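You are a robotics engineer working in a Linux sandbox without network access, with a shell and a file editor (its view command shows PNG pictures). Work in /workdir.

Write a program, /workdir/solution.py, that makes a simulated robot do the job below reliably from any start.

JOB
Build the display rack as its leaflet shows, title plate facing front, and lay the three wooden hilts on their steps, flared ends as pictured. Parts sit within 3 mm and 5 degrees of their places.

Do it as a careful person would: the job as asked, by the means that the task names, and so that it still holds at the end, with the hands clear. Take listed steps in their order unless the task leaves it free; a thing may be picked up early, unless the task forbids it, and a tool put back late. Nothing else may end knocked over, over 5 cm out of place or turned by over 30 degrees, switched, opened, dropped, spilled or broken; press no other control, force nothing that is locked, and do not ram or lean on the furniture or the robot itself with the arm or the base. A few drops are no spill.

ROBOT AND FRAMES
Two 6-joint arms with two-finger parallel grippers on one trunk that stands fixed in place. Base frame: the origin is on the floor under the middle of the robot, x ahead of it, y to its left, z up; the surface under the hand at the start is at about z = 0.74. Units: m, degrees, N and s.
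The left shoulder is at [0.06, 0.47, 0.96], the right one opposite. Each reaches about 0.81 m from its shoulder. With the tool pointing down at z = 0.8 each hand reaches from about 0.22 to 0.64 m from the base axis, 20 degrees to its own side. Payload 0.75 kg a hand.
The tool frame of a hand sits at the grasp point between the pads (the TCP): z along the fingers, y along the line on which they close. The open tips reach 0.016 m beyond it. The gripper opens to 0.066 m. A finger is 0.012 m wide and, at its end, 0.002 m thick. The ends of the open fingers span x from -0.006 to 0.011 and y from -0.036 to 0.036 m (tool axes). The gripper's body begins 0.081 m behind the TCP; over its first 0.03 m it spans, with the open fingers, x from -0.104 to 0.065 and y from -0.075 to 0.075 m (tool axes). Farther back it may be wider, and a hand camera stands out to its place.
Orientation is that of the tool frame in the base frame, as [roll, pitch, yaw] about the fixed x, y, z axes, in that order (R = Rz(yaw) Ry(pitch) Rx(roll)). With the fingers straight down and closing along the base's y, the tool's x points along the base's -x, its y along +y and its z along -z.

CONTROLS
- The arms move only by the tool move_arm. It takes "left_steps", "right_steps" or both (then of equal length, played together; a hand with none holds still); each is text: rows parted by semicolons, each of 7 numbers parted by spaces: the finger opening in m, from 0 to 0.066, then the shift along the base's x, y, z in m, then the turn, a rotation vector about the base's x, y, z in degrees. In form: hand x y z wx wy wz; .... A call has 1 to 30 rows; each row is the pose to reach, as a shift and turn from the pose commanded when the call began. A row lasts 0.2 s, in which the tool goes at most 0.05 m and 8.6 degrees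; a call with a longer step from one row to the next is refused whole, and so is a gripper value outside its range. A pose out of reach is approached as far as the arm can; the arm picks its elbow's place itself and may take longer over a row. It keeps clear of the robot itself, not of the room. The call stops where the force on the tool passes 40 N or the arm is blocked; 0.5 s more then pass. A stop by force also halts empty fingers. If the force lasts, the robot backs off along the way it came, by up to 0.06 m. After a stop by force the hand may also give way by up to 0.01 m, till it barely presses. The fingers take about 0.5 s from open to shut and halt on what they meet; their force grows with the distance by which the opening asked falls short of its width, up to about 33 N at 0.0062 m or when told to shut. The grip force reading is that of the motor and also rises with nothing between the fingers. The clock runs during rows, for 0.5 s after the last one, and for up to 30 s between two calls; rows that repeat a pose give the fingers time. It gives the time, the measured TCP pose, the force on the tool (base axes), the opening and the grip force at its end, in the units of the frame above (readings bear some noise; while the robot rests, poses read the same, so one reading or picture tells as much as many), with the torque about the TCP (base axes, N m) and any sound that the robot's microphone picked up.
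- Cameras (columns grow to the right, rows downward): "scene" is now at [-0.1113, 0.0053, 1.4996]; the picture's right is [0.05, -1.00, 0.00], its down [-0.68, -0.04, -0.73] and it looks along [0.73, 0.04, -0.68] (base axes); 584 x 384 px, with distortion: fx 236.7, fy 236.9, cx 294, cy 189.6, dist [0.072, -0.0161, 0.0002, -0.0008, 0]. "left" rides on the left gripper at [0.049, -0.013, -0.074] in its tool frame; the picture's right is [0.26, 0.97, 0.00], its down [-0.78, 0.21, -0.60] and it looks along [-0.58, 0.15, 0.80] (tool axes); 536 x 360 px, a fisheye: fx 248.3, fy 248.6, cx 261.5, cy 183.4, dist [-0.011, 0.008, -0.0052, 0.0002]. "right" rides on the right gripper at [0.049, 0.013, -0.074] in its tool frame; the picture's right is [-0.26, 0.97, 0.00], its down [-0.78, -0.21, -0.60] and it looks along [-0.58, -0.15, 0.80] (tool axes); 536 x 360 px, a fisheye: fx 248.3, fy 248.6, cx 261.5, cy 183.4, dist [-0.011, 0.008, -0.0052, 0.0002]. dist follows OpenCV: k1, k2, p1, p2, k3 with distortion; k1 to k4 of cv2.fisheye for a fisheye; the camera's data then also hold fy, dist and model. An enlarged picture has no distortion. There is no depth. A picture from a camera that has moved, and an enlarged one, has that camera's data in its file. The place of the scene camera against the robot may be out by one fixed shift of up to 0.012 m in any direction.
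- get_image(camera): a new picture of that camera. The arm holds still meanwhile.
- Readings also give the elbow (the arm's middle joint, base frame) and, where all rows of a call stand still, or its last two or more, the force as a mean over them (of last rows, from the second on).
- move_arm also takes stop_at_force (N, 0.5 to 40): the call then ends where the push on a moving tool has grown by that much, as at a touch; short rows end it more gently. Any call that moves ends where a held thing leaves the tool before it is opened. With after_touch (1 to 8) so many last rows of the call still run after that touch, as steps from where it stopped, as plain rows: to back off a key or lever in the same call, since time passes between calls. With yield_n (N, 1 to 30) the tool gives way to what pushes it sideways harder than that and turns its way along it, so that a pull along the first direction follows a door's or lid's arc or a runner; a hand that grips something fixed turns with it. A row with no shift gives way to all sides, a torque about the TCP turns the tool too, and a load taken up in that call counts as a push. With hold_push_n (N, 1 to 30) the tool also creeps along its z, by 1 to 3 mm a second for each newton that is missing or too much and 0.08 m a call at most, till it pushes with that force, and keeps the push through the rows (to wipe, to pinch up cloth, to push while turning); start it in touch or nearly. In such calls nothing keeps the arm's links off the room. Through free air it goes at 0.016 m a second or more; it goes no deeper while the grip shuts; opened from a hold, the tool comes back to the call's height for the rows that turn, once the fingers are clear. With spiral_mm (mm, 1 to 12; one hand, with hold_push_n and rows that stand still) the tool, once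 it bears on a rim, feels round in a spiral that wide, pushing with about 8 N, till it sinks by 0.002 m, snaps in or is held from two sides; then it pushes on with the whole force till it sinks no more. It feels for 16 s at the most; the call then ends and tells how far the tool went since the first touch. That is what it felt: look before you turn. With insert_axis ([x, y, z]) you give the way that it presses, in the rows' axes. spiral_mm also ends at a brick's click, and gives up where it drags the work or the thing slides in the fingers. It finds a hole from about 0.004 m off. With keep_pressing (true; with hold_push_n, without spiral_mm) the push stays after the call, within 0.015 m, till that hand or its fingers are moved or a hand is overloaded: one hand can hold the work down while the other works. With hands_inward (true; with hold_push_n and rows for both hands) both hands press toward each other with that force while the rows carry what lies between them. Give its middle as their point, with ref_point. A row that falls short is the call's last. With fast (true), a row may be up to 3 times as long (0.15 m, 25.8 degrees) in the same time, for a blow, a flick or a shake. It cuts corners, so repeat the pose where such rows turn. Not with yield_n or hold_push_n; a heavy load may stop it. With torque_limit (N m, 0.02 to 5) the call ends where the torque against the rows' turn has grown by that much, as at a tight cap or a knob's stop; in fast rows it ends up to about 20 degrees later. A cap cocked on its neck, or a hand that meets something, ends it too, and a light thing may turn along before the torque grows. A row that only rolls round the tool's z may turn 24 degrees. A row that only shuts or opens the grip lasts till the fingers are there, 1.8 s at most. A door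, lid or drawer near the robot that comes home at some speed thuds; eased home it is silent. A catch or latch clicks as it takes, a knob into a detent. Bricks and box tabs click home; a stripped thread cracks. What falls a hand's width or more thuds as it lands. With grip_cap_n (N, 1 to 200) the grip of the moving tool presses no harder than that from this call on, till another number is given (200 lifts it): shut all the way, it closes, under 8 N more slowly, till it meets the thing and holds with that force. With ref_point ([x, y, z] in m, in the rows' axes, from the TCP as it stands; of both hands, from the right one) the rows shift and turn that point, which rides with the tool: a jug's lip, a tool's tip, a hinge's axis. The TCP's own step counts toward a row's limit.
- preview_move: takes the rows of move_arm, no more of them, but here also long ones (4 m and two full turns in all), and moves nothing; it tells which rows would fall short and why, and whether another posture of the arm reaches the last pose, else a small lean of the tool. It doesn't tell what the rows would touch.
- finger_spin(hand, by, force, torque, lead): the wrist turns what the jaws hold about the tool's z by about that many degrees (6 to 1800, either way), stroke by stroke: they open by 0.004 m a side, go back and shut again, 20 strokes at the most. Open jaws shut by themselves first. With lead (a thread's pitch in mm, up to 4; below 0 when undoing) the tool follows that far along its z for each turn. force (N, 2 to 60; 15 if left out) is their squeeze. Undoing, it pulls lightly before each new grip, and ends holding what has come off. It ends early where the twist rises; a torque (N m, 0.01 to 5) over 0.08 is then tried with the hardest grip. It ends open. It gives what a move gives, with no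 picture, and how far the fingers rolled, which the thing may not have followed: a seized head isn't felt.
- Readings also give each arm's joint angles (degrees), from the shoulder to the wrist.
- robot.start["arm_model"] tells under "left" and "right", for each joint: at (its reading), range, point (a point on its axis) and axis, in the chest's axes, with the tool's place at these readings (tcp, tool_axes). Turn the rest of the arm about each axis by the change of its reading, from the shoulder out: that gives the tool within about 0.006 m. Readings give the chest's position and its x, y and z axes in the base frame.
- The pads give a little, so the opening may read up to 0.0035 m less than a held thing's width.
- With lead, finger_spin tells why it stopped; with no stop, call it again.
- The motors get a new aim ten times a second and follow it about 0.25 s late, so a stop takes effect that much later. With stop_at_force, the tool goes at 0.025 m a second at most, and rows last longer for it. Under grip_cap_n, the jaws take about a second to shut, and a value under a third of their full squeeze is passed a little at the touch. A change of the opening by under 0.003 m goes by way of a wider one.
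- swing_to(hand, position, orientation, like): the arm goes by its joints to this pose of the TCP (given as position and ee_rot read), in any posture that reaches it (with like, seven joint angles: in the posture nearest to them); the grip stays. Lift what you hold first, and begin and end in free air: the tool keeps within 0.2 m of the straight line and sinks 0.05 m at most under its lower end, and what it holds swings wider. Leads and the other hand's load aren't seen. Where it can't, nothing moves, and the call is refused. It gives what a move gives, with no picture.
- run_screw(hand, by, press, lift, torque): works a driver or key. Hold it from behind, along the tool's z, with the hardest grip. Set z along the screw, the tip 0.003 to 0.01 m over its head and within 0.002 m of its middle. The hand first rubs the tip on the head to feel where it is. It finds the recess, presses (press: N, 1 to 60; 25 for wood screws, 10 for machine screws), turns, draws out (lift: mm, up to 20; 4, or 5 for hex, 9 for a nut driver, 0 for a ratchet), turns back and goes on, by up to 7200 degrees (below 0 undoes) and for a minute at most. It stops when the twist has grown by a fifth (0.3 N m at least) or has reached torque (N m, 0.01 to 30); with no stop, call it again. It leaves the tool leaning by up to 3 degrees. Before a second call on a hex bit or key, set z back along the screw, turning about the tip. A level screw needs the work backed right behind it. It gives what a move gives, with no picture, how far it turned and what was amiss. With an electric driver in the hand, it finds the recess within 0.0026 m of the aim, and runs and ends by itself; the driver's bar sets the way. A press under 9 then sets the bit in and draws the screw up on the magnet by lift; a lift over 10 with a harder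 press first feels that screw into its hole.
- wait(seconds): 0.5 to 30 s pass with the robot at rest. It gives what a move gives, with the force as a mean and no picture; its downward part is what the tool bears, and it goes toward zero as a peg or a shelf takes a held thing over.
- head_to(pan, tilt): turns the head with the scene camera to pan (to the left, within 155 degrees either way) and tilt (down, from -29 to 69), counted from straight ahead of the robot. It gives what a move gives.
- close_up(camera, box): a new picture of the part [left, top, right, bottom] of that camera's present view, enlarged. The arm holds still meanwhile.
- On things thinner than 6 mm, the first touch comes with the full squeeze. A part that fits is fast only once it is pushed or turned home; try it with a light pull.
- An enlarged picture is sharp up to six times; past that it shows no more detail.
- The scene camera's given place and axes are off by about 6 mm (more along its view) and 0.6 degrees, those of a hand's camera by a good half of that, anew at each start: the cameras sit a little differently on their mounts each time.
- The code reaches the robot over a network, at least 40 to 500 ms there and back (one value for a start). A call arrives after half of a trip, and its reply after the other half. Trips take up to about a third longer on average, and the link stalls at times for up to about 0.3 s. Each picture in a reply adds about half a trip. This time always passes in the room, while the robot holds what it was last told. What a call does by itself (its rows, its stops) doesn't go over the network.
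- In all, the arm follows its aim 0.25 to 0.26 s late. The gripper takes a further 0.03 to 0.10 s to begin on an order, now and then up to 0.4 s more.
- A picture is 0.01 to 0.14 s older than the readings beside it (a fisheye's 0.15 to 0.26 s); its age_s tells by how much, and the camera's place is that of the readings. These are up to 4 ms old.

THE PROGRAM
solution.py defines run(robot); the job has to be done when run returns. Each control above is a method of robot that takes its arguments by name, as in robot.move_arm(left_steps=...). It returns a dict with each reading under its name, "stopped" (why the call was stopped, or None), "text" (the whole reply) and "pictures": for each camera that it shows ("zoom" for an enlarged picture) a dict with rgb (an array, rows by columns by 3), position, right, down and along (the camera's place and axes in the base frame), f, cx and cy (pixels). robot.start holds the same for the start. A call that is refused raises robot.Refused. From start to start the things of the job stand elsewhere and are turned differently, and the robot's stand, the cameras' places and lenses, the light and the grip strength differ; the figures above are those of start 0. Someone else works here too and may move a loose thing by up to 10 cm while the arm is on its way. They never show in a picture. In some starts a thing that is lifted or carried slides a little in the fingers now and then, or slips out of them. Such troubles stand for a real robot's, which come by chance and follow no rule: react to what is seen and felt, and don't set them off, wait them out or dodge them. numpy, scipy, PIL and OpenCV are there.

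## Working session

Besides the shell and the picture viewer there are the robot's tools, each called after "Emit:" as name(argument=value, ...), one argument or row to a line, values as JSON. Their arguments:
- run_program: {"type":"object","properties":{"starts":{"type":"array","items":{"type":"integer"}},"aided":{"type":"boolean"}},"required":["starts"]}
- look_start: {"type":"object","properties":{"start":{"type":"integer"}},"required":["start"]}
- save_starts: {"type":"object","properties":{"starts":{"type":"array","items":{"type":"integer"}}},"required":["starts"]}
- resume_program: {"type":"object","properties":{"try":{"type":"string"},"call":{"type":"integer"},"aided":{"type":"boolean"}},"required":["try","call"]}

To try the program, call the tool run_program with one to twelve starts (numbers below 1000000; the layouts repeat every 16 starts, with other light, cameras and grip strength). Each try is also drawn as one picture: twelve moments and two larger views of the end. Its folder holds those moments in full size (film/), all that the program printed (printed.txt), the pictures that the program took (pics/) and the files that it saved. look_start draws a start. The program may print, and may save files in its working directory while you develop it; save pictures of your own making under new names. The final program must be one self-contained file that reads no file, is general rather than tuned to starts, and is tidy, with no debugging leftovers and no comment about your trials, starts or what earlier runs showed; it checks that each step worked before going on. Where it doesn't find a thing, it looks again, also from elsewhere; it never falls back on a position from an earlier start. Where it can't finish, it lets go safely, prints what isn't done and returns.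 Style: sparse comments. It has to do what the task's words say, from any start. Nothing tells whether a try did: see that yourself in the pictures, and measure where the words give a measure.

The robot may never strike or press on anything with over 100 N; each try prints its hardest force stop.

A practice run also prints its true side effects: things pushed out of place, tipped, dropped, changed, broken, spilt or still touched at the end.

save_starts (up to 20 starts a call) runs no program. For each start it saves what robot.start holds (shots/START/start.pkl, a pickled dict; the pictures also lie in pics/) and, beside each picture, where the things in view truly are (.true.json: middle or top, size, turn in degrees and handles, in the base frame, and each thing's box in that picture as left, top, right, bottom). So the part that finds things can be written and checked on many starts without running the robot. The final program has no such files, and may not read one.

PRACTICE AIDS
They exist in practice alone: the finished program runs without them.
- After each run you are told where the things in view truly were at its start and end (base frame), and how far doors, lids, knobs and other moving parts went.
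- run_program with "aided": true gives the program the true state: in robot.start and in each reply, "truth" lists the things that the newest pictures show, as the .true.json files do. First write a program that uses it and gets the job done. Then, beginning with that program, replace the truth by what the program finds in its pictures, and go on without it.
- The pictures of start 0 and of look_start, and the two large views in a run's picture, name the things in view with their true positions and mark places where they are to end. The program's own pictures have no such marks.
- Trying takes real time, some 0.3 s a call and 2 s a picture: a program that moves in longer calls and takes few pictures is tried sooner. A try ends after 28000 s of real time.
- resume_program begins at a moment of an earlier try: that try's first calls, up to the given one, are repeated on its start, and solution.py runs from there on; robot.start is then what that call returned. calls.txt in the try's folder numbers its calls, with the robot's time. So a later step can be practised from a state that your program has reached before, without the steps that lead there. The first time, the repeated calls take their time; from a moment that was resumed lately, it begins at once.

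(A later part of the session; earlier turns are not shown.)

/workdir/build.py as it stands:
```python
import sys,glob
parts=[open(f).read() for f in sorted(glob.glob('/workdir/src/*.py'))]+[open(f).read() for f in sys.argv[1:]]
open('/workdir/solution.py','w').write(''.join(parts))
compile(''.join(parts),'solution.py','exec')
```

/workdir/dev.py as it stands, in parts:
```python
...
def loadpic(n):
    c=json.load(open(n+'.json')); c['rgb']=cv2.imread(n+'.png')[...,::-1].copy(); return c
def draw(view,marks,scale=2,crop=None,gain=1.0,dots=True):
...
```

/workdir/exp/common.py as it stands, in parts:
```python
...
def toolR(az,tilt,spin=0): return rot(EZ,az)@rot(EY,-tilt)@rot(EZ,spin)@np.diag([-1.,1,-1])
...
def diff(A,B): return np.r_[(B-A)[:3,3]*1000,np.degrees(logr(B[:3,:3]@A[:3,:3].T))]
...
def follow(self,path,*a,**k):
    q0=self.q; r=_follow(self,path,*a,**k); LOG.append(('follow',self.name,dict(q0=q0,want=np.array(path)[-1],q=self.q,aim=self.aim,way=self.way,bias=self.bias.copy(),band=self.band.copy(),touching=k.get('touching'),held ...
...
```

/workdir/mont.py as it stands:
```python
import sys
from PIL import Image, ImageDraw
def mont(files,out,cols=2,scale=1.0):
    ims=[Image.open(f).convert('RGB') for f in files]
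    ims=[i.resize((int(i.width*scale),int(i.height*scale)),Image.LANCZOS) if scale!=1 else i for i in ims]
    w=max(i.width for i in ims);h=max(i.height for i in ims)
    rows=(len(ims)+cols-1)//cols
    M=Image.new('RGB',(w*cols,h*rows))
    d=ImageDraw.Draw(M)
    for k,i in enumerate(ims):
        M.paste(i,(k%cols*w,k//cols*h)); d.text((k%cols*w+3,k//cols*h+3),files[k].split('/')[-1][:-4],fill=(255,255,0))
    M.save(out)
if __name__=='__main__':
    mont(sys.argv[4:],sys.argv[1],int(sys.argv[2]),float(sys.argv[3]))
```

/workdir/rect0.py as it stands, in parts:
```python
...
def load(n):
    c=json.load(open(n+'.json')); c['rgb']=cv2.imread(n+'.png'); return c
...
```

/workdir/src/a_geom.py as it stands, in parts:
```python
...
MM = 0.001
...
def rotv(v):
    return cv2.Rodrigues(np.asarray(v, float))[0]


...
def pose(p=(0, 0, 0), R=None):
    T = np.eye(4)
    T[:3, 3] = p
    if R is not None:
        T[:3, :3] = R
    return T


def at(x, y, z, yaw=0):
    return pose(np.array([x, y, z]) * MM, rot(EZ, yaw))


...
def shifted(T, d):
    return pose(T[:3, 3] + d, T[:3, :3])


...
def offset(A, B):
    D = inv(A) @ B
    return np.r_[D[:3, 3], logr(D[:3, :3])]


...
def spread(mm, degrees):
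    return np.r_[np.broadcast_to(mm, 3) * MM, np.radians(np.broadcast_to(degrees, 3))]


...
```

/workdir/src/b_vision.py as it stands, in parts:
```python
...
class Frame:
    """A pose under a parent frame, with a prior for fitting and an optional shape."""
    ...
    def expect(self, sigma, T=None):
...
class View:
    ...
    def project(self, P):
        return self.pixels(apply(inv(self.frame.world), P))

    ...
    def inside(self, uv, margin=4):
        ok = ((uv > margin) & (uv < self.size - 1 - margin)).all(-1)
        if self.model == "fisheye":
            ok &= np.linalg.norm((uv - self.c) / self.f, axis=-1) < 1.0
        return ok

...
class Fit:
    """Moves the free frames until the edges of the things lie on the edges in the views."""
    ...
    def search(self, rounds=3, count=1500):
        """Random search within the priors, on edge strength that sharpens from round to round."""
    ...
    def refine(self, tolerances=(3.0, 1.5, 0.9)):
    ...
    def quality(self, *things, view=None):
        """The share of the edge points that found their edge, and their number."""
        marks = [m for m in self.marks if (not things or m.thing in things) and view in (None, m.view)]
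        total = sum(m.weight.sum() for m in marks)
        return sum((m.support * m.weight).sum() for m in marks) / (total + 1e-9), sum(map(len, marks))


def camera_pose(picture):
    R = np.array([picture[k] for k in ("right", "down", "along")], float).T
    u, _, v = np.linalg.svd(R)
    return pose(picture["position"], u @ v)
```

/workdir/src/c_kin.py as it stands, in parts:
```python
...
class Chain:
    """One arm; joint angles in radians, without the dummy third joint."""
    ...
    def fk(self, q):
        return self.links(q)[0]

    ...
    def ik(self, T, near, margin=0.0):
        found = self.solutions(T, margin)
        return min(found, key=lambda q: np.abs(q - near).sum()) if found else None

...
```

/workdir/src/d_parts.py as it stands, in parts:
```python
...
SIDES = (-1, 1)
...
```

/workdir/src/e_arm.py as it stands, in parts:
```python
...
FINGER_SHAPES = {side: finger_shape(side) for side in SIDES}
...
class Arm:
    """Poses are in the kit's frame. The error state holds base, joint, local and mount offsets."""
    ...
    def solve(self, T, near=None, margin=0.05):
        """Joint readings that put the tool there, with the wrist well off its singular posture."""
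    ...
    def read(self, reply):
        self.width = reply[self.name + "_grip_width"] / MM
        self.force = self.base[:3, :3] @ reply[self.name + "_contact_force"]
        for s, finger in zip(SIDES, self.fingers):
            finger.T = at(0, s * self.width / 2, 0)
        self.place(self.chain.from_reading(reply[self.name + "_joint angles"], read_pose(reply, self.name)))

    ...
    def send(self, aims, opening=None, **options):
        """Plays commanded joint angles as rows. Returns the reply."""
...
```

```bash
cd /workdir && cat exp/e2.py | cut -c1-260; ls runs; head -70 runs/012_start1/printed.txt | cut -c1-200
```

```text
def body(robot):
    arm=Arm(robot,1); T=pose([0.48,0.12,0.87],toolR(0,15)); q0=arm.solve(T)
    def swing(T):
        q=arm.solve(T); like=np.degrees(np.insert(q,2,0))
        return robot.swing_to(hand='left',position=list(map(float,T[:3,3])),orientation=list(map(float,Rotation.from_matrix(T[:3,:3]).as_euler('xyz',degrees=True))),like=list(map(float,like)))
    def rec(tag,r):
        arm.read(r); print(tag,'%.1f'%r['time'],np.degrees(arm.q-q0),diff(T,arm.tool.world)[:3],r['left_contact_force'],r['stopped'] or '')
    robot.move_arm(right_steps=';'.join('0.066 0 %f 0 0 0 0'%(-0.04*k) for k in range(1,10)))
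    rec('swing',swing(T)); Z='0.066 0 0 0 0 0 0'
    for i in range(2): rec('wait',robot.wait(seconds=1))
    for i in range(6): rec('zero1',robot.move_arm(left_steps=Z))
    for i in range(4): rec('zero10',robot.move_arm(left_steps=';'.join([Z]*10)))
    for i in range(4): rec('other',robot.move_arm(right_steps=Z))
    for i in range(5): rec('swing0',swing(T))
    for i in range(6): rec('swingdown',swing(shifted(T,[0,0,-0.002*(i+1)])))
    for i in range(6): rec('force',robot.move_arm(left_steps='0.066 0 0 -0.002 0 0 0',stop_at_force=20))
    for i in range(6): rec('plain',robot.move_arm(left_steps='0.066 0 0 -0.002 0 0 0'))
    for i in range(4): rec('yield',robot.move_arm(left_steps='0.066 0 0 -0.002 0 0 0',yield_n=10))
002_start1
003_start0
004_start14
004_start15
004_start2
004_start3
004_start5
004_start9
005_start0
006_start0
006_start20
007_start1
008_start1
009_start1
010_start1
011_start1
012_start1
013_start1
013_start10
013_start4
013_start8
swing 4.1 [-0.21  0.42  1.04  0.22  0.24 -0.36] [-4.2   5.9  -9.89] [-5.6, 5.6, 1.4] 
wait 5.7 [-0.21  0.55  0.85  0.19  0.17 -0.36] [ -3.4    5.3  -10.09] [-5.9, 5.7, 1.2] 
wait 7.2 [-0.21  0.57  0.82  0.19  0.15 -0.35] [ -3.31   5.11 -10.09] [-4.9, 5.3, 1.0] 
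zero1 8.0 [-0.19  0.57  0.8   0.14  0.15 -0.33] [-3.21  5.02 -9.99] [-4.4, 4.9, 1.0] 
zero1 8.8 [-0.18  0.6   0.76  0.13  0.18 -0.33] [-3.21  4.9  -9.99] [-4.4, 4.5, 0.9] 
zero1 9.5 [-0.18  0.62  0.72  0.13  0.19 -0.33] [ -3.11   4.8  -10.  ] [-4.9, 3.8, 1.2] 
zero1 10.3 [-0.17  0.57  0.75  0.16  0.19 -0.33] [-3.29  4.79 -9.8 ] [-5.0, 5.0, 0.9] 
zero1 11.1 [-0.17  0.59  0.73  0.16  0.18 -0.34] [-3.2  4.7 -9.8] [-4.8, 4.1, 1.2] 
zero1 11.8 [-0.17  0.59  0.73  0.16  0.18 -0.34] [-3.2  4.7 -9.8] [-4.8, 4.1, 1.8] 
zero10 14.4 [-0.15  0.62  0.67  0.14  0.17 -0.32] [-3.09  4.39 -9.79] [-3.3, 4.3, 0.5] 
zero10 17.0 [-0.15  0.65  0.65  0.14  0.16 -0.32] [-3.    4.3  -9.89] [-3.7, 4.0, 0.8] 
zero10 19.5 [-0.14  0.7   0.56  0.14  0.14 -0.32] [-2.71  3.92 -9.9 ] [-3.3, 2.1, 1.4] 
zero10 22.1 [-0.14  0.74  0.5   0.14  0.16 -0.32] [ -2.61   3.81 -10.  ] [-1.7, 2.8, 1.1] 
other 22.9 [-0.13  0.76  0.5   0.12  0.14 -0.26] [ -2.61   3.71 -10.09] [-2.5, 2.4, 0.7] 
other 23.6 [-0.13  0.76  0.5   0.12  0.14 -0.26] [ -2.61   3.71 -10.09] [-2.4, 1.3, 0.1] 
other 24.4 [-0.13  0.76  0.5   0.12  0.14 -0.26] [ -2.61   3.71 -10.09] [-2.6, 2.2, 0.1] 
other 25.1 [-0.12  0.77  0.49  0.12  0.14 -0.26] [ -2.62   3.62 -10.09] [-2.7, 1.7, 0.1] 
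swing0 25.9 [-0.12  0.78  0.49  0.12  0.13 -0.25] [ -2.62   3.62 -10.19] [-2.3, 3.1, 0.3] 
swing0 26.7 [-0.12  0.78  0.49  0.12  0.13 -0.25] [ -2.62   3.62 -10.19] [-2.5, 2.4, 2.2] 
swing0 27.4 [-0.12  0.78  0.49  0.12  0.13 -0.25] [ -2.62   3.62 -10.19] [-1.6, 1.6, 0.9] 
swing0 28.2 [-0.11  0.8   0.46  0.13  0.14 -0.25] [ -2.61   3.51 -10.3 ] [-1.7, 2.8, 0.5] 
swing0 29.0 [-0.11  0.8   0.46  0.13  0.14 -0.25] [ -2.61   3.51 -10.3 ] [-0.9, 2.2, -0.3] 
swingdown 29.8 [-0.12  0.78  0.5   0.12  0.04 -0.25] [ -2.5   3.4 -10.3] [-1.4, 1.8, 1.2] 
swingdown 30.6 [-0.12  0.82  0.54  0.12 -0.22 -0.24] [ -2.1   2.9 -10.7] [-1.1, 1.7, 2.8] 
swingdown 31.3 [-0.12  0.98  0.52  0.09 -0.56 -0.17] [ -1.4    2.19 -11.9 ] [0.7, 0.5, 2.7] 
swingdown 32.1 [-0.12  1.02  0.84  0.04 -1.04 -0.08] [ -1.5   2.3 -13.8] [0.4, 0.5, 3.0] 
swingdown 32.9 [-0.11  1.21  0.89  0.02 -1.19 -0.05] [ -1.59   2.29 -15.7 ] [-0.2, 0.0, 2.9] 
swingdown 33.6 [-0.11  1.42  0.89  0.01 -1.45 -0.03] [ -1.31   1.91 -17.6 ] [0.2, -0.6, 2.6] 
force 34.4 [-0.11  1.48  1.12 -0.09 -1.72  0.13] [ -1.5   2.3 -19.2] [1.3, -0.1, 2.6] 
force 35.2 [-0.12  1.54  1.36 -0.09 -2.01  0.15] [ -1.8   2.6 -20.9] [1.9, 0.6, 2.7] 
force 35.9 [-0.11  1.74  1.41 -0.12 -2.32  0.18] [ -1.6    2.2  -22.91] [1.6, -0.6, 2.5] 
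force 36.7 [-0.12  2.02  1.44 -0.17 -2.65  0.27] [ -1.2    2.   -25.49] [1.5, -0.3, 1.9] 
force 37.5 [-0.12  2.09  1.64 -0.26 -2.92  0.47] [ -1.3   2.3 -27. ] [0.5, -1.0, 3.6] 
force 38.3 [-0.09  2.24  1.84 -0.25 -3.13  0.51] [ -2.09   2.51 -29.49] [0.0, 2.5, 2.5] 
plain 39.1 [-0.12  2.44  1.87 -0.28 -3.39  0.57] [ -1.7   2.5 -31.4] [1.7, 0.5, 2.0] 
plain 39.9 [-0.12  2.61  1.94 -0.27 -3.64  0.54] [ -1.7   2.3 -33.2] [1.2, -0.4, 2.4] 
plain 40.6 [-0.11  2.87  2.02 -0.38 -3.99  0.66] [ -1.5    2.2  -35.81] [0.7, -0.8, 1.7] 
plain 41.4 [-0.09  3.04  2.1  -0.37 -4.26  0.73] [ -1.61   1.91 -37.69] [0.5, -0.7, 2.0] 
plain 42.2 [-0.09  3.23  2.14 -0.42 -4.45  0.77] [ -1.6    1.9  -39.59] [0.9, -0.6, 1.9] 
plain 42.9 [-0.11  3.41  2.21 -0.45 -4.69  0.84] [ -1.48   1.99 -41.5 ] [0.8, -0.4, 2.5] 
yield 43.7 [-0.12  3.59  2.22 -0.47 -4.92  0.96] [ -1.2   1.9 -43.2] [0.9, -0.1, 3.3] 
yield 44.5 [-0.1   3.74  2.27 -0.52 -5.1   1.  ] [ -1.29   1.8  -44.8 ] [1.1, -0.3, 3.0] 
yield 45.2 [-0.11  3.92  2.34 -0.54 -5.33  1.08] [ -1.3   1.8 -46.7] [0.6, -0.6, 2.4] 
yield 46.0 [-0.11  4.14  2.4  -0.57 -5.6   1.16] [ -1.29   1.79 -49.  ] [0.5, -0.2, 3.0] 
```

```bash
cd /workdir && cat > tmp/fl2.py <<'E'
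import pickle,sys
from dev import *
np.set_printoptions(precision=2,suppress=True,linewidth=220)
L=pickle.load(open(sys.argv[1]+'/log.pkl','rb'))
st=pickle.load(open('shots/0/start.pkl','rb'))
ch=Chain(st['arm_model']['left'],st['chest position'])
def series(qp,qr):
    out=[];T=None;n=0
    for e in L:
        if e[0] not in('follow','look'): n+=1
        if e[0]=='swing_to' and e[1]['hand']=='left':
            T=pose(e[1]['position'],Rotation.from_euler('xyz',e[1]['orientation'],degrees=True).as_matrix())
        if e[0]=='move_arm' and 'left_steps' in e[1]:
            r=np.array(e[1]['left_steps'].split(';')[-1].split(),float)
            p=np.round(r[1:4]/qp)*qp; w=np.round(r[4:]/qr)*qr
            T=pose(T[:3,3]+p,rotv(np.radians(w))@T[:3,:3])
        if e[0]=='follow' and e[1]=='left' and not e[2]['touching']:
            d=e[2]; a=ch.ik(T,d['q'])
            out.append((n,np.degrees(a-d['q']),d['way'],np.degrees(d['q']-d['q0'])))
    return out
for qp in (1e-7,1e-4,5e-4,1e-3):
  for qr in (1e-6,0.1,0.25,0.5,1):
    o=[x for x in series(qp,qr) if 20<=x[0]<=78]
    s=[]
    for j in range(6):
        v=[]
        for w in (-1,1):
            x=np.array([r[1][j] for r in o if r[2][j]==w])
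            if len(x)>2: v+=list(x-x.mean())
        s.append(np.std(v))
    print(qp,qr,np.array(s))
for e in L:
    if e[0]=='move_arm' and 'left_steps' in e[1] and e[1]['left_steps'].count(';')==0: print(e[1],e[2]['text'][:900]); break
E
./py tmp/fl2.py runs/013_start8
```

```text
1e-07 1e-06 [0.07 0.12 0.26 0.13 0.22 0.2 ]
1e-07 0.1 [0.08 0.15 0.3  0.14 0.3  0.24]
1e-07 0.25 [0.08 0.21 0.42 0.18 0.45 0.27]
1e-07 0.5 [0.23 0.38 0.89 0.93 1.03 0.79]
1e-07 1 [0.28 0.7  1.42 1.31 1.85 1.48]
0.0001 1e-06 [0.07 0.12 0.26 0.13 0.23 0.2 ]
0.0001 0.1 [0.08 0.14 0.31 0.14 0.31 0.25]
0.0001 0.25 [0.08 0.21 0.43 0.18 0.46 0.27]
0.0001 0.5 [0.23 0.38 0.9  0.93 1.04 0.8 ]
0.0001 1 [0.28 0.71 1.41 1.3  1.84 1.46]
0.0005 1e-06 [0.08 0.13 0.21 0.13 0.2  0.2 ]
0.0005 0.1 [0.08 0.15 0.27 0.14 0.29 0.23]
0.0005 0.25 [0.08 0.19 0.38 0.18 0.46 0.28]
0.0005 0.5 [0.22 0.34 0.83 0.92 1.02 0.78]
0.0005 1 [0.29 0.73 1.44 1.32 1.84 1.5 ]
0.001 1e-06 [0.13 0.16 0.39 0.13 0.3  0.2 ]
0.001 0.1 [0.12 0.19 0.45 0.15 0.38 0.25]
0.001 0.25 [0.12 0.22 0.55 0.18 0.56 0.26]
0.001 0.5 [0.2  0.44 1.05 0.94 1.13 0.78]
0.001 1 [0.34 0.69 1.31 1.29 1.76 1.47]
{'left_steps': '0.035000 0.004540 -0.001483 -0.008428 -0.540040 0.002611 -0.137869'} time: 27.0
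left_position: [0.5214, 0.2699, 0.8259]
left_ee_rot: [175.5, 15.7, 172.5]
left_contact_force: [-5.9, 3.2, 1.4]
left_torque: [0.08, 0.05, 0.08]
left_grip_width: 0.0353
left_finger_force: 0.0
left_joint angles: [27.2, 31.4, 0.0, 92.5, -13.8, 43.6, 29.2]
left_elbow: [0.2458, 0.3734, 1.184]
right_position: [0.2009, -0.6187, 1.0812]
right_ee_rot: [-179.8, 0.2, -179.9]
right_contact_force: [2.1, -1.4, 1.2]
right_torque: [-0.02, 0.0, -0.03]
right_grip_width: 0.0659
right_finger_force: 0.0
right_joint angles: [-46.5, -29.2, 0.0, 113.5, 0.0, 95.5, -46.6]
right_elbow: [-0.0054, -0.4007, 1.2502]
left joints allow a turn about the tool's z of: [200.0, -140.0]
chest position: [0.0001, 0.0001, 0.9601]
chest axes: [[1.0, 0.0, 0.0], [0.0, 1.0, 0.0], [0.0, 0.0, 1.0]]
head pan, tilt: [2.4, 42.8]
```

```bash
cd /workdir && cat > exp/e4.py <<'E'

def body(robot):
    arm=Arm(robot,1); T=pose([0.46,0.10,0.87],toolR(0,15)); q0=arm.solve(T); ch=arm.chain
    def swing(q):
        T=ch.fk(q); arm.aim=q
        return robot.swing_to(hand='left',position=list(map(float,T[:3,3])),orientation=list(map(float,Rotation.from_matrix(T[:3,:3]).as_euler('xyz',degrees=True))),like=list(map(float,np.degrees(np.insert(q,2,0)))))
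    def rec(tag,r):
        arm.read(r); print(tag,'%.1f'%r['time'],np.degrees(arm.q-q0),diff(T,arm.tool.world),r['stopped'] or '')
    robot.move_arm(right_steps=';'.join('0.066 0 %f 0 0 0 0'%(-0.04*k) for k in range(1,10)))
    rec('swing',swing(q0))
    qB=arm.solve(shifted(T,[0,0,0.012])); qC=q0-np.radians([1,1.5,1.5,-1.5,-1.5,1.5])
    for i in range(7): arm.send([qB]); rec('F1',arm.send([q0]))
    for i in range(7): arm.send([qC]); rec('F3',arm.send([q0]))
    for i in range(7): rec('F3one',arm.send([qC,qC,q0]))
    for i in range(7): swing(qC); rec('F4',swing(q0))
    for i in range(6): arm.send([qC]); rec('F5',arm.send(list(np.linspace(qC,q0,6)[1:])))
    for i in range(6): arm.send([qC]); rec('F6',arm.send([q0]*4))
    rng=np.random.default_rng(0)
    for i in range(6):
        arm.send([q0+np.radians(rng.normal(0,1,6))]); d=np.radians([0.6,1.2,1,1,1,1])
        rec('degauss',arm.send([q0+d*k for k in (1,-0.8,0.65,-0.5,0.35,-0.2,0)]))
E
./py build.py exp/common.py exp/e4.py
```

```text
(no output)
```

Emit:
run_program(
  starts=[1],
  aided=true,
)

```text
start 1: the program ran to its end; ended at 90 s after 88 calls; force stops 0; side effects: none; picture: runs/014_start1/film.png
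truly, at the start (base frame, m): stepped upright middle [0.513, 0.225, 0.805], turned -90.0 degrees; stepped upright middle [0.513, 0.295, 0.805], turned -90.0 degrees; oak tie rail middle [0.615, -0.359, 0.759], turned -44.0 degrees; locking peg middle [0.66, 0.275, 0.782], turned -118.0 degrees; locking peg middle [0.614, 0.29, 0.782], turned -1.0 degrees; hilt saddle middle [0.351, 0.307, 0.767], turned 170.0 degrees; hilt saddle middle [0.307, 0.403, 0.767], turned 70.0 degrees; hilt saddle middle [0.449, 0.425, 0.767], turned -119.0 degrees; hilt saddle middle [0.654, 0.337, 0.767], turned 129.0 degrees; hilt saddle middle [0.302, 0.153, 0.767], turned 149.0 degrees; hilt saddle middle [0.532, 0.411, 0.767], turned -62.0 degrees; brass title plate middle [0.303, 0.01, 0.767], turned -90.0 degrees; cream wooden hilt middle [0.408, -0.3, 0.774], turned -90.0 degrees; red wooden hilt middle [0.483, -0.3, 0.774], turned -90.0 degrees; brown wooden hilt middle [0.333, -0.3, 0.774], turned -90.0 degrees; walnut plinth middle [0.455, 0.01, 0.761], turned -90.0 degrees
truly, at the end (base frame, m): stepped upright middle [0.513, 0.225, 0.805], turned -90.0 degrees; stepped upright middle [0.513, 0.295, 0.805], turned -90.0 degrees; oak tie rail middle [0.615, -0.359, 0.759], turned -44.0 degrees; locking peg middle [0.66, 0.275, 0.782], turned -118.0 degrees; locking peg middle [0.614, 0.29, 0.782], turned -1.0 degrees; hilt saddle middle [0.351, 0.307, 0.767], turned 170.0 degrees; hilt saddle middle [0.307, 0.403, 0.767], turned 70.0 degrees; hilt saddle middle [0.449, 0.425, 0.767], turned -119.0 degrees; hilt saddle middle [0.654, 0.337, 0.767], turned 129.0 degrees; hilt saddle middle [0.302, 0.153, 0.767], turned 149.0 degrees; hilt saddle middle [0.532, 0.411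, 0.767], turned -62.0 degrees; brass title plate middle [0.303, 0.01, 0.767], turned -90.0 degrees; cream wooden hilt middle [0.408, -0.3, 0.774], turned -90.0 degrees; red wooden hilt middle [0.483, -0.3, 0.774], turned -90.0 degrees; brown wooden hilt middle [0.333, -0.3, 0.774], turned -90.0 degrees; walnut plinth middle [0.455, 0.01, 0.761], turned -90.0 degrees
0.03 -0.34] [ 1.6   4.1  -5.89  0.29  0.74  0.37] 
F3one 32.7 [-0.32  0.54  0.03  0.15  0.19 -0.11] [ 0.59  3.21 -5.49  0.49  0.62  0.3 ] 
F3one 33.9 [-0.34  0.54  0.34  0.05 -0.01 -0.02] [ 0.29  4.2  -6.99  0.61  0.63  0.34] 
F3one 35.0 [-0.4   0.57 -0.02  0.25  0.15 -0.23] [ 1.11  3.29 -5.5   0.41  0.64  0.29] 
F4 36.6 [-0.35  0.56  0.33  0.04 -0.06 -0.02] [ 0.5   4.1  -7.1   0.58  0.6   0.33] 
F4 38.2 [-0.5   0.55 -0.01  0.42  0.35 -0.42] [ 0.92  4.29 -5.6   0.49  0.88  0.31] 
F4 39.8 [-0.47  0.63 -0.12  0.46  0.43 -0.42] [ 0.81  3.9  -5.79  0.5   0.93  0.31] 
F4 41.4 [-0.41  0.59  0.19  0.06  0.06 -0.11] [ 1.01  4.3  -6.7   0.6   0.62  0.33] 
F4 43.0 [-0.44  0.62  0.03  0.35  0.21 -0.31] [ 0.79  3.81 -6.3   0.48  0.81  0.3 ] 
F4 44.6 [-0.42  0.58 -0.28  0.33  0.67 -0.33] [ 0.91  3.79 -4.5   0.6   0.85  0.35] 
F4 46.1 [-0.46  0.58  0.04  0.33  0.24 -0.22] [ 0.9   4.1  -6.1   0.48  0.81  0.41] 
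F5 48.5 [-0.43  0.57  0.36  0.33 -0.05 -0.23] [ 0.2   4.3  -7.5   0.48  0.83  0.31] 
F5 50.8 [-0.33  0.55  0.33  0.02 -0.11 -0.1 ] [ 0.49  3.81 -6.99  0.56  0.55  0.21] 
F5 53.2 [-0.48  0.56  0.07  0.5   0.12 -0.62] [ 0.79  3.6  -5.99  0.37  0.85  0.08] 
F5 55.5 [-0.36  0.52  0.34  0.31 -0.17 -0.25] [ 0.19  3.4  -6.9   0.36  0.7   0.2 ] 
F5 57.8 [-0.41  0.5   0.39  0.43 -0.14 -0.44] [ 0.01  3.79 -7.1   0.38  0.82  0.11] 
F5 60.2 [-0.5   0.49  0.2   0.51  0.06 -0.62] [ 0.61  3.99 -6.1   0.37  0.86  0.08] 
F6 62.3 [-0.44  0.5   0.11  0.42  0.25 -0.53] [ 0.41  3.99 -5.7   0.5   0.86  0.12] 
F6 64.5 [-0.34  0.57 -0.1   0.32  0.35 -0.42] [ 0.41  2.99 -5.2   0.5   0.76  0.11] 
F6 66.6 [-0.37  0.7  -0.11  0.22  0.43 -0.35] [ 0.6   3.79 -6.4   0.71  0.83  0.2 ] 
F6 68.7 [-0.29  0.72  0.13  0.05  0.05 -0.05] [ 0.39  3.41 -7.6   0.63  0.65  0.27] 
F6 70.9 [-0.42  0.53  0.43  0.24 -0.05 -0.39] [ 0.12  4.59 -7.49  0.6   0.79  0.11] 
F6 73.0 [-0.28  0.51  0.17  0.15  0.32 -0.18] [-0.39  3.8  -6.    0.68  0.77  0.22] 
degauss 75.7 [ 0.07  1.22  0.5   0.15 -0.13 -0.02] [ -3.7    2.3  -14.3    1.06   1.2   -0.05] 
degauss 78.5 [ 0.1   1.53  0.48  0.2   0.08 -0.13] [ -4.79   2.89 -17.21   1.43   1.56  -0.14] 
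degauss 81.3 [-0.    1.55  0.63  0.13  0.2  -0.01] [ -4.81   4.7  -18.19   1.66   1.71   0.08] 
degauss 84.0 [ 0.12  1.56  0.35  0.12  0.05 -0.02] [ -4.2    2.39 -16.7    1.35   1.42  -0.08] 
degauss 86.8 [0.17 1.57 0.5  0.12 0.04 0.07] [ -5.1    2.6  -17.59   1.44   1.52  -0.05] 
degauss 89.5 [-0.16  1.53  0.44  0.04  0.08 -0.13] [ -2.61   4.9  -16.89   1.5    1.43   0.07]
```

```bash
cd /workdir && cat runs/014_start1/printed.txt | cut -c1-160
```

```text
swing 4.8 [-0.17  0.38  1.08  0.23  0.08 -0.42] [-3.92  5.51 -9.7   1.08  1.21 -0.14] 
F1 6.4 [-0.17  0.47  0.18  0.25  0.16 -0.3 ] [-0.99  2.39 -5.7   0.51  0.72 -0.  ] 
F1 7.9 [-0.13  0.52  0.25  0.22  0.11 -0.31] [-1.4   2.3  -6.49  0.58  0.75 -0.08] 
F1 9.5 [-0.15  0.48  0.35  0.22  0.1  -0.32] [-1.5   2.79 -6.6   0.61  0.77 -0.06] 
F1 11.0 [-0.16  0.52  0.11  0.23  0.21 -0.29] [-0.91  2.31 -5.8   0.55  0.72 -0.  ] 
F1 12.5 [-0.14  0.49  0.16  0.22  0.23 -0.33] [-1.2   2.4  -5.8   0.59  0.74 -0.06] 
F1 14.1 [-0.14  0.51  0.07  0.26  0.23 -0.3 ] [-1.    2.   -5.5   0.51  0.72 -0.01] 
F1 15.6 [-0.14  0.51  0.19  0.22  0.22 -0.33] [-1.29  2.49 -6.09  0.61  0.77 -0.05] 
F3 17.1 [-0.4   0.45  0.47  0.25  0.04 -0.39] [-0.3   4.71 -7.    0.64  0.83  0.11] 
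F3 18.7 [-0.34  0.45  0.18  0.21  0.15 -0.23] [ 0.21  3.59 -5.5   0.5   0.67  0.22] 
F3 20.2 [-0.31  0.46  0.47  0.15  0.02 -0.12] [-0.59  4.29 -7.    0.63  0.75  0.25] 
F3 21.7 [-0.45  0.39  0.53  0.21 -0.16 -0.55] [ 0.39  4.8  -6.7   0.55  0.69 -0.04] 
F3 23.5 [-0.45  0.43  0.73  0.13 -0.1  -0.41] [-0.31  5.9  -8.09  0.78  0.83  0.08] 
F3 25.0 [-0.65  0.5   0.21  0.39  0.03 -0.57] [ 1.88  5.31 -6.2   0.43  0.78  0.24] 
F3 26.6 [-0.57  0.44  0.21  0.32  0.14 -0.52] [ 1.4   5.09 -5.59  0.5   0.75  0.21] 
F3one 27.8 [-0.55  0.44  0.25  0.45  0.1  -0.49] [ 0.9   4.7  -5.89  0.4   0.84  0.25] 
F3one 29.0 [-0.42  0.45  0.07  0.13  0.2  -0.21] [ 1.2   4.   -4.79  0.5   0.57  0.3 ] 
F3one 30.4 [-0.3   0.53  0.14 -0.03  0.11 -0.  ] [ 0.7   3.61 -5.8   0.59  0.51  0.31] 
F3one 31.5 [-0.55  0.54  0.08  0.42  0.03 -0.34] [ 1.6   4.1  -5.89  0.29  0.74  0.37] 
F3one 32.7 [-0.32  0.54  0.03  0.15  0.19 -0.11] [ 0.59  3.21 -5.49  0.49  0.62  0.3 ] 
F3one 33.9 [-0.34  0.54  0.34  0.05 -0.01 -0.02] [ 0.29  4.2  -6.99  0.61  0.63  0.34] 
F3one 35.0 [-0.4   0.57 -0.02  0.25  0.15 -0.23] [ 1.11  3.29 -5.5   0.41  0.64  0.29] 
F4 36.6 [-0.35  0.56  0.33  0.04 -0.06 -0.02] [ 0.5   4.1  -7.1   0.58  0.6   0.33] 
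F4 38.2 [-0.5   0.55 -0.01  0.42  0.35 -0.42] [ 0.92  4.29 -5.6   0.49  0.88  0.31] 
F4 39.8 [-0.47  0.63 -0.12  0.46  0.43 -0.42] [ 0.81  3.9  -5.79  0.5   0.93  0.31] 
F4 41.4 [-0.41  0.59  0.19  0.06  0.06 -0.11] [ 1.01  4.3  -6.7   0.6   0.62  0.33] 
F4 43.0 [-0.44  0.62  0.03  0.35  0.21 -0.31] [ 0.79  3.81 -6.3   0.48  0.81  0.3 ] 
F4 44.6 [-0.42  0.58 -0.28  0.33  0.67 -0.33] [ 0.91  3.79 -4.5   0.6   0.85  0.35] 
F4 46.1 [-0.46  0.58  0.04  0.33  0.24 -0.22] [ 0.9   4.1  -6.1   0.48  0.81  0.41] 
F5 48.5 [-0.43  0.57  0.36  0.33 -0.05 -0.23] [ 0.2   4.3  -7.5   0.48  0.83  0.31] 
F5 50.8 [-0.33  0.55  0.33  0.02 -0.11 -0.1 ] [ 0.49  3.81 -6.99  0.56  0.55  0.21] 
F5 53.2 [-0.48  0.56  0.07  0.5   0.12 -0.62] [ 0.79  3.6  -5.99  0.37  0.85  0.08] 
F5 55.5 [-0.36  0.52  0.34  0.31 -0.17 -0.25] [ 0.19  3.4  -6.9   0.36  0.7   0.2 ] 
F5 57.8 [-0.41  0.5   0.39  0.43 -0.14 -0.44] [ 0.01  3.79 -7.1   0.38  0.82  0.11] 
F5 60.2 [-0.5   0.49  0.2   0.51  0.06 -0.62] [ 0.61  3.99 -6.1   0.37  0.86  0.08] 
F6 62.3 [-0.44  0.5   0.11  0.42  0.25 -0.53] [ 0.41  3.99 -5.7   0.5   0.86  0.12] 
F6 64.5 [-0.34  0.57 -0.1   0.32  0.35 -0.42] [ 0.41  2.99 -5.2   0.5   0.76  0.11] 
F6 66.6 [-0.37  0.7  -0.11  0.22  0.43 -0.35] [ 0.6   3.79 -6.4   0.71  0.83  0.2 ] 
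F6 68.7 [-0.29  0.72  0.13  0.05  0.05 -0.05] [ 0.39  3.41 -7.6   0.63  0.65  0.27] 
F6 70.9 [-0.42  0.53  0.43  0.24 -0.05 -0.39] [ 0.12  4.59 -7.49  0.6   0.79  0.11] 
F6 73.0 [-0.28  0.51  0.17  0.15  0.32 -0.18] [-0.39  3.8  -6.    0.68  0.77  0.22] 
degauss 75.7 [ 0.07  1.22  0.5   0.15 -0.13 -0.02] [ -3.7    2.3  -14.3    1.06   1.2   -0.05] 
degauss 78.5 [ 0.1   1.53  0.48  0.2   0.08 -0.13] [ -4.79   2.89 -17.21   1.43   1.56  -0.14] 
degauss 81.3 [-0.    1.55  0.63  0.13  0.2  -0.01] [ -4.81   4.7  -18.19   1.66   1.71   0.08] 
degauss 84.0 [ 0.12  1.56  0.35  0.12  0.05 -0.02] [ -4.2    2.39 -16.7    1.35   1.42  -0.08] 
degauss 86.8 [0.17 1.57 0.5  0.12 0.04 0.07] [ -5.1    2.6  -17.59   1.44   1.52  -0.05] 
degauss 89.5 [-0.16  1.53  0.44  0.04  0.08 -0.13] [ -2.61   4.9  -16.89   1.5    1.43   0.07] 
```

```bash
cd /workdir && ls runs/013_start4 runs/013_start4/pics | head -50 | tr '\n' ' '; rm -f tmp/a.png; ./py mont.py tmp/a.png 2 1.3 runs/013_start4/o_011.png runs/013_start4/o_017.png runs/013_start10/o_011.png runs/013_start10/o_017.png
```

```text
runs/013_start4: calls.txt film film.png log.pkl o_007.png o_009.png o_011.png o_017.png o_021.png o_028.png o_037.png o_044.png pics printed.txt solution.py  runs/013_start4/pics: 000_left.json 000_left.png 000_right.json 000_right.png 000_scene.json 000_scene.png 006_scene.json 006_scene.png 009_left.json 009_left.png 011_left.json 011_left.png 014_left.json 014_left.png 021_left.json 021_left.png 026_left.json 026_left.png 035_left.json 035_left.png 045_left.json 045_left.png 054_left.json 054_left.png 
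```

View /workdir/tmp/a.png

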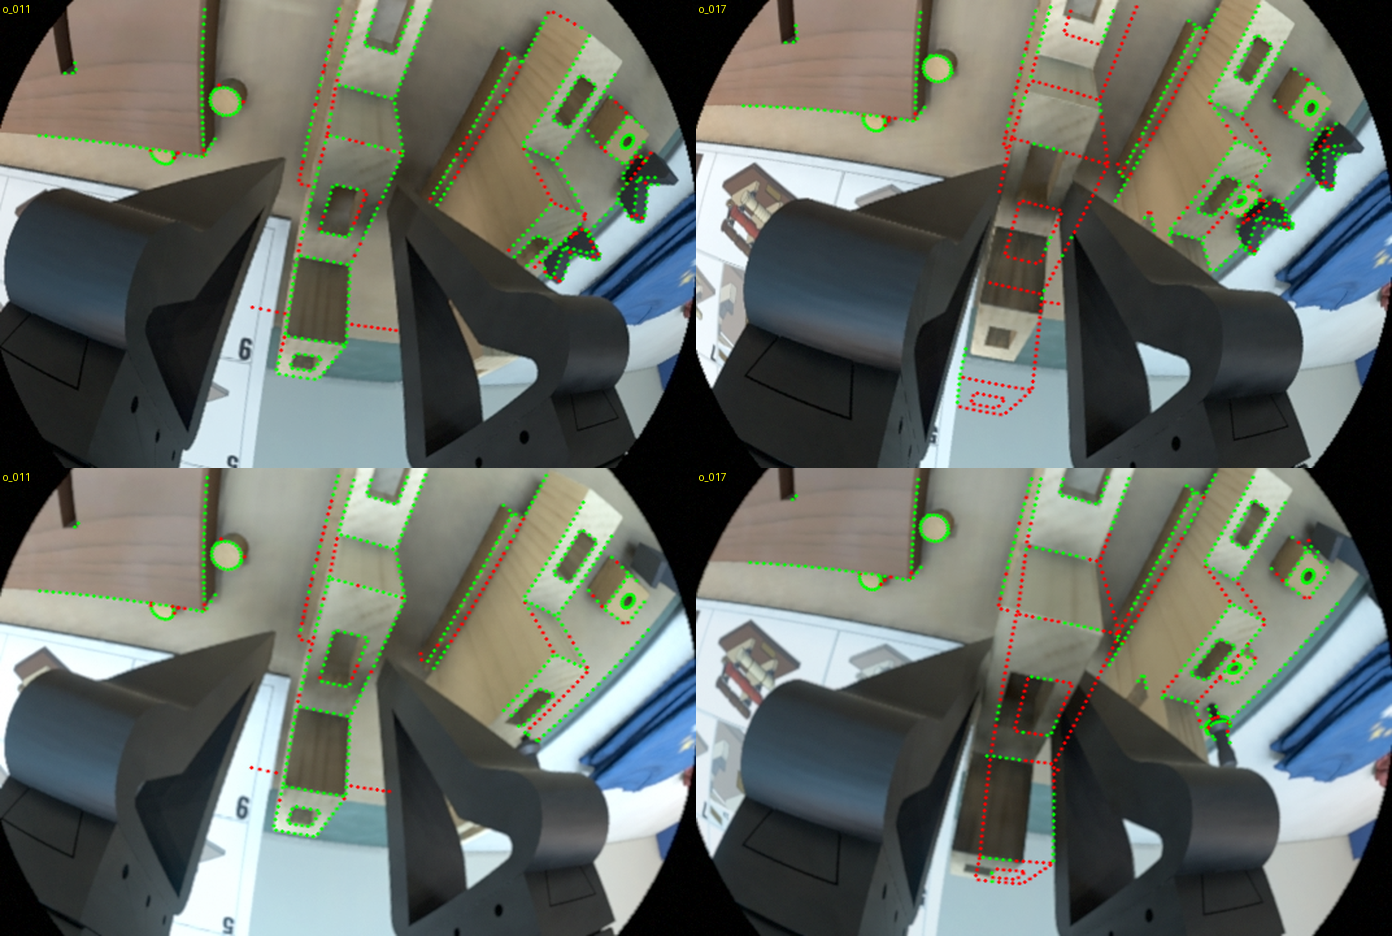

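```bash
cd /workdir && cat dev.py && cat > tmp/fg.py <<'E'
import pickle,sys
from dev import *
np.set_printoptions(precision=2,suppress=True,linewidth=220)
run=sys.argv[1]
L=pickle.load(open(run+'/log.pkl','rb'))
looks=[e for e in L if e[0]=='look']
import glob
pics=sorted(glob.glob(run+'/pics/*_left.png'))[1:]
ims=[]
for e,p in zip(looks,pics):
    d=e[2]; cam=Frame(); tool=Frame(d['tool'],cam); fs=[Frame(at(0,s*d['width']/2,0),tool,FINGER_SHAPES[s],grow=0.8*MM) for s in SIDES]
    v=View(loadpic(p[:-4]),cam)
    F=Fit([v],fs,fs,fs)
    for f in fs: f.expect(spread(0.001,0.001))
    F.refine((1,)); q0=F.quality(); im=draw(v,F.marks,2)
    for f in fs: f.expect(spread([0.5,2,0.5],0.3))
    F.search().refine()
    print(e[1],d['width'],np.array(q0),np.array(F.quality()),*[offset(f.mean,f.T)[:3]*1000 for f in fs])
    ims.append(im[150:650,250:850])
cv2.imwrite('tmp/a.png',np.hstack(ims[-2:]))
E
rm -f tmp/a.png; ./py tmp/fg.py runs/013_start8 | head -8;  ./py tmp/fg.py runs/013_start4; ./py tmp/fg.py runs/013_start10
```

```text
import json,pickle,glob,os,sys
def _load(*names):
    for n in names:
        exec(compile(open('/workdir/src/'+n+'.py').read(),n+'.py','exec'),globals())
_load(*sorted(os.path.basename(f)[:-3] for f in glob.glob('/workdir/src/*.py')))
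np.set_printoptions(precision=2,suppress=True,linewidth=200)
def loadpic(n):
    c=json.load(open(n+'.json')); c['rgb']=cv2.imread(n+'.png')[...,::-1].copy(); return c
def draw(view,marks,scale=2,crop=None,gain=1.0,dots=True):
    im=view.rgb
    if gain!=1: im=(255*(im/255.)**(1/gain)).astype(np.uint8)
    im=cv2.resize(im[...,::-1],None,fx=scale,fy=scale,interpolation=cv2.INTER_CUBIC)
    for m in marks:
        if m.view is not view: continue
        uv=view.project(apply(m.thing.world,m.P))
        sup=getattr(m,'support',np.zeros(len(m)))
        for p,s in zip(uv,sup):
            q=(p+0.5)*scale-0.5
            cv2.circle(im,(int(q[0]*16),int(q[1]*16)),14,(0,255,0) if s>0.4 else (0,0,255),-1,cv2.LINE_AA,4)
    if crop is not None:
        l,t,r,b=[int(c*scale) for c in crop]; im=im[t:b,l:r]
    return im
def sheet(ims,cols,out='/workdir/tmp/a.png'):
    w=max(i.shape[1] for i in ims);h=max(i.shape[0] for i in ims)
    M=np.zeros((h*((len(ims)+cols-1)//cols),w*cols,3),np.uint8)
    for k,i in enumerate(ims): M[k//cols*h:k//cols*h+i.shape[0],k%cols*w:k%cols*w+i.shape[1]]=i
    cv2.imwrite(out,M)
7 66.3 [0. 0.] [0. 0.] [0. 0. 0.] [0. 0. 0.]
9 35.3 [0. 0.] [0. 0.] [0. 0. 0.] [0. 0. 0.]
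11 35.3 [0. 0.] [0. 0.] [0. 0. 0.] [0. 0. 0.]
17 18.0 [0. 0.] [0. 0.] [0. 0. 0.] [0. 0. 0.]
21 18.0 [0. 0.] [0. 0.] [0. 0. 0.] [0. 0. 0.]
29 17.9 [0. 0.] [0. 0.] [0. 0. 0.] [0. 0. 0.]
37 17.9 [0. 0.] [0. 0.] [0. 0. 0.] [0. 0. 0.]
44 17.9 [0. 0.] [0. 0.] [0. 0. 0.] [0. 0. 0.]
7 65.9 [0. 0.] [0. 0.] [0. 0. 0.] [0. 0. 0.]
9 34.8 [0. 0.] [0. 0.] [0. 0. 0.] [0. 0. 0.]
11 34.8 [0. 0.] [0. 0.] [0. 0. 0.] [0. 0. 0.]
17 18.1 [0. 0.] [0. 0.] [0. 0. 0.] [0. 0. 0.]
21 18.1 [0. 0.] [0. 0.] [0. 0. 0.] [0. 0. 0.]
28 18.1 [0. 0.] [0. 0.] [0. 0. 0.] [0. 0. 0.]
37 18.3 [0. 0.] [0. 0.] [0. 0. 0.] [0. 0. 0.]
44 18.2 [0. 0.] [0. 0.] [0. 0. 0.] [0. 0. 0.]
7 66.0 [0. 0.] [0. 0.] [0. 0. 0.] [0. 0. 0.]
9 34.9 [0. 0.] [0. 0.] [0. 0. 0.] [0. 0. 0.]
11 34.9 [0. 0.] [0. 0.] [0. 0. 0.] [0. 0. 0.]
17 18.3 [0. 0.] [0. 0.] [0. 0. 0.] [0. 0. 0.]
```

```bash
cd /workdir && sed -i 's/FINGER_SHAPES\[s\],grow=0.8\*MM/FINGER_SHAPES[s]/; s/f.expect(spread(\[0.5,2,0.5\],0.3))/f.expect(spread(3,0.3))/' tmp/fg.py && rm -f tmp/a.png; ./py tmp/fg.py runs/013_start8 | head -5;  ./py tmp/fg.py runs/013_start4 | head -5; ./py tmp/fg.py runs/013_start10; ls runs/004_start2/pics | tr '\n' ' '
```

```text
7 66.3 [  0.2 191. ] [  0.91 189.  ] [-1.22  0.03 -0.23] [-1.68  0.09  0.43]
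9 35.3 [  0.39 194.  ] [  0.92 192.  ] [-1.24  0.06 -0.79] [-1.36 -0.07 -0.62]
11 35.3 [  0.38 194.  ] [  0.9 192. ] [-1.35  0.09 -0.46] [-1.45 -0.04 -0.54]
17 18.0 [  0.48 145.  ] [  0.68 145.  ] [-1.48 -0.32 -0.65] [-1.41  0.34 -0.79]
21 18.0 [  0.46 145.  ] [  0.67 149.  ] [-1.4  -0.52 -0.89] [-1.46  0.39 -0.77]
7 65.9 [  0.38 191.  ] [  0.91 192.  ] [ 0.69 -1.98 -0.99] [ 1.13 -1.22 -0.9 ]
9 34.8 [  0.46 194.  ] [  0.94 195.  ] [ 0.48 -1.91 -0.47] [ 1.05 -1.25 -1.34]
11 34.8 [  0.41 194.  ] [  0.9 195. ] [ 0.49 -1.93 -0.24] [ 1.08 -1.3  -1.12]
17 18.1 [  0.3 145. ] [  0.86 156.  ] [ 0.36 -1.59  0.16] [ 1.54 -1.33 -2.75]
21 18.1 [  0.33 145.  ] [  0.85 156.  ] [ 0.32 -1.64  0.03] [ 1.57 -1.24 -3.03]
7 66.0 [  0.15 191.  ] [  0.91 188.  ] [-1.63 -4.29 -1.35] [-2.35 -3.43  0.57]
9 34.9 [  0.18 194.  ] [  0.94 195.  ] [-1.92 -4.15 -1.29] [-2.02 -3.66 -1.03]
11 34.9 [  0.18 194.  ] [  0.93 194.  ] [-2.02 -4.18 -1.02] [-2.02 -3.67 -0.99]
17 18.3 [  0.18 145.  ] [  0.63 187.  ] [-2.14 -4.18 -1.19] [-1.89 -3.56 -1.65]
000_left.json 000_left.png 000_right.json 000_right.png 000_scene.json 000_scene.png 002_scene.json 002_scene.png 003_zoom.json 003_zoom.png 004_zoom.json 004_zoom.png 005_zoom.json 005_zoom.png 006_zoom.json 006_zoom.png 
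```

```bash
cd /workdir && rm -f tmp/a.png; ./py mont.py tmp/a.png 3 0.85 runs/004_start9/pics/00[2-6]_*.png runs/004_start14/pics/003_zoom.png runs/004_start15/pics/00[34]_zoom.png runs/004_start2/pics/003_zoom.png; cat runs/004_start9/calls.txt | cut -c1-150; cat runs/004_start9/pics/003_zoom.json
```

```text
1 4.2 s move_arm
2 4.4 s get_image
3 4.6 s close_up
4 4.8 s close_up
5 4.9 s close_up
6 5.1 s close_up
{"position": [-0.1244, -0.0142, 1.4827], "right": [-0.1697, -0.9855, 0.0], "down": [-0.7955, 0.137, -0.5903], "along": [0.5817, -0.1002, -0.8072], "f": 1056.5, "cx": 425.5, "cy": 556.4, "age_s": 0.112}
```

View /workdir/tmp/a.png

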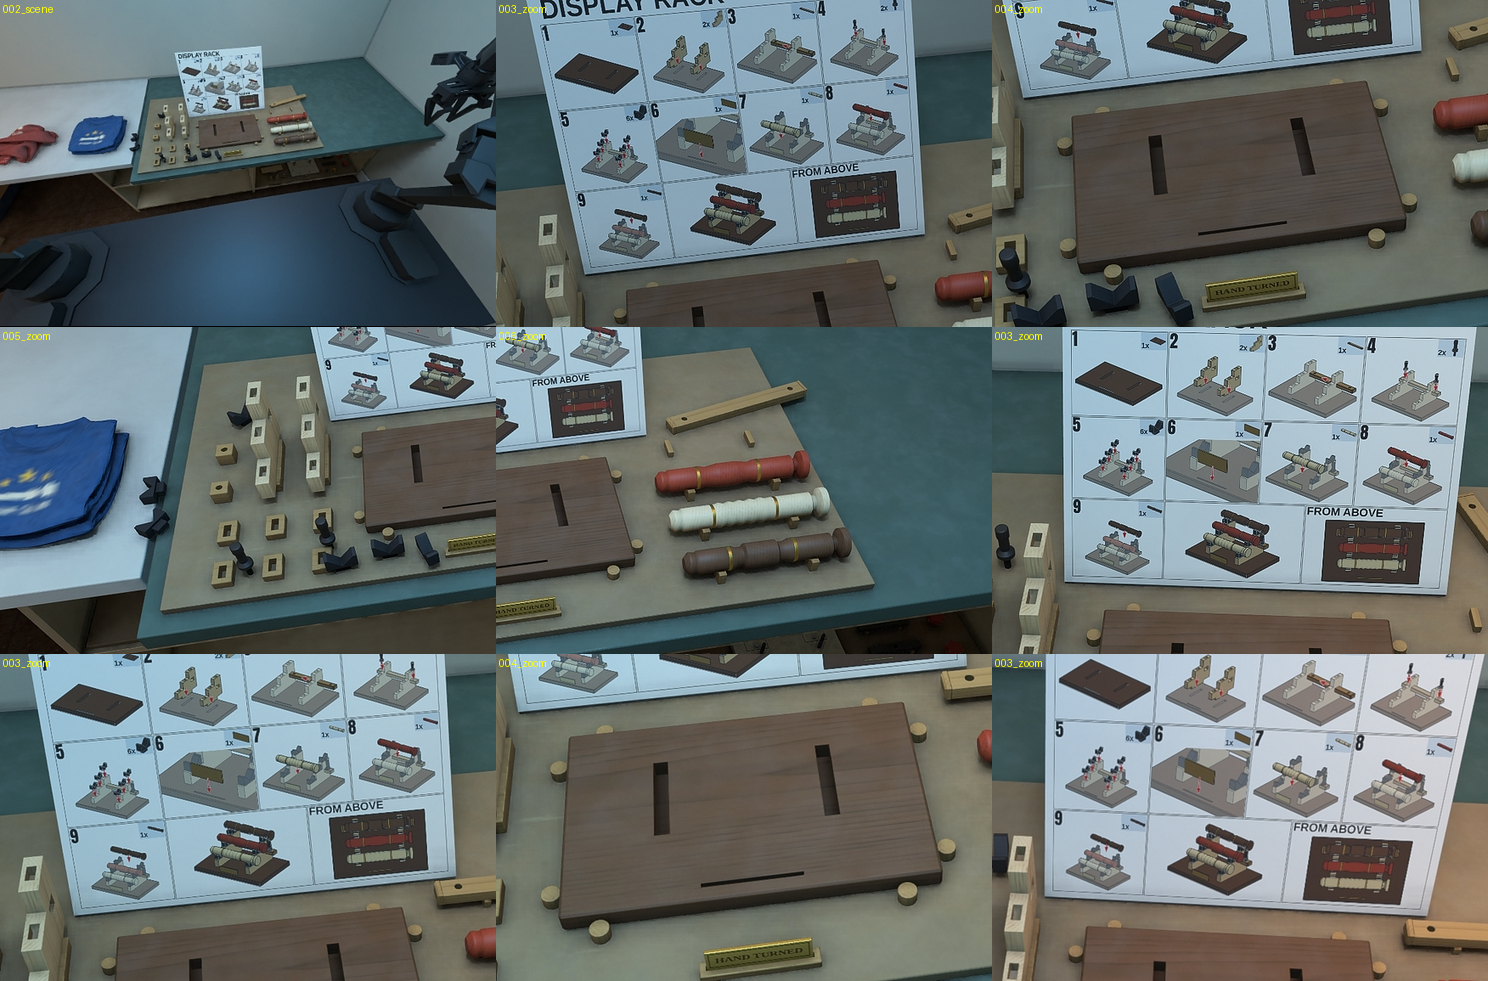

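```bash
cd /workdir && cat > exp/e5.py <<'E'

def body(robot):
    arms={k:Arm(robot,k) for k in SIDES}
    for a in arms.values():
        T=pose([0.2,0.62*a.side,1.08],toolR(0,0)); a.follow([a.solve(T)])
    robot.head_to(pan=0,tilt=47)
    pic=robot.get_image(camera='scene')['pictures']['scene']; v=View(pic,Frame(camera_pose(pic)))
    P=np.array([(x,y,0.76) for x in np.arange(0.2,0.91,0.05) for y in np.arange(-0.6,0.61,0.05)])
    uv=v.project(P); uv=uv[v.inside(uv)]
    tile=v.size*0.58*v.f[0]/v.size[0]; lo,hi=uv.min(0),uv.max(0)
    n=np.ceil(((hi-lo)/tile-0.1)/0.9).astype(int)
    for c in itertools.product(*(np.linspace(lo[k],hi[k]-tile[k],n[k]) for k in (0,1))):
        c=np.array(c)
        if ((uv>c)&(uv<c+tile)).all(1).sum()>3: robot.close_up(camera='scene',box=[int(x) for x in np.r_[c,c+tile]])
    print(n)
E
./py build.py exp/common.py exp/e5.py
```

```text
(no output)
```

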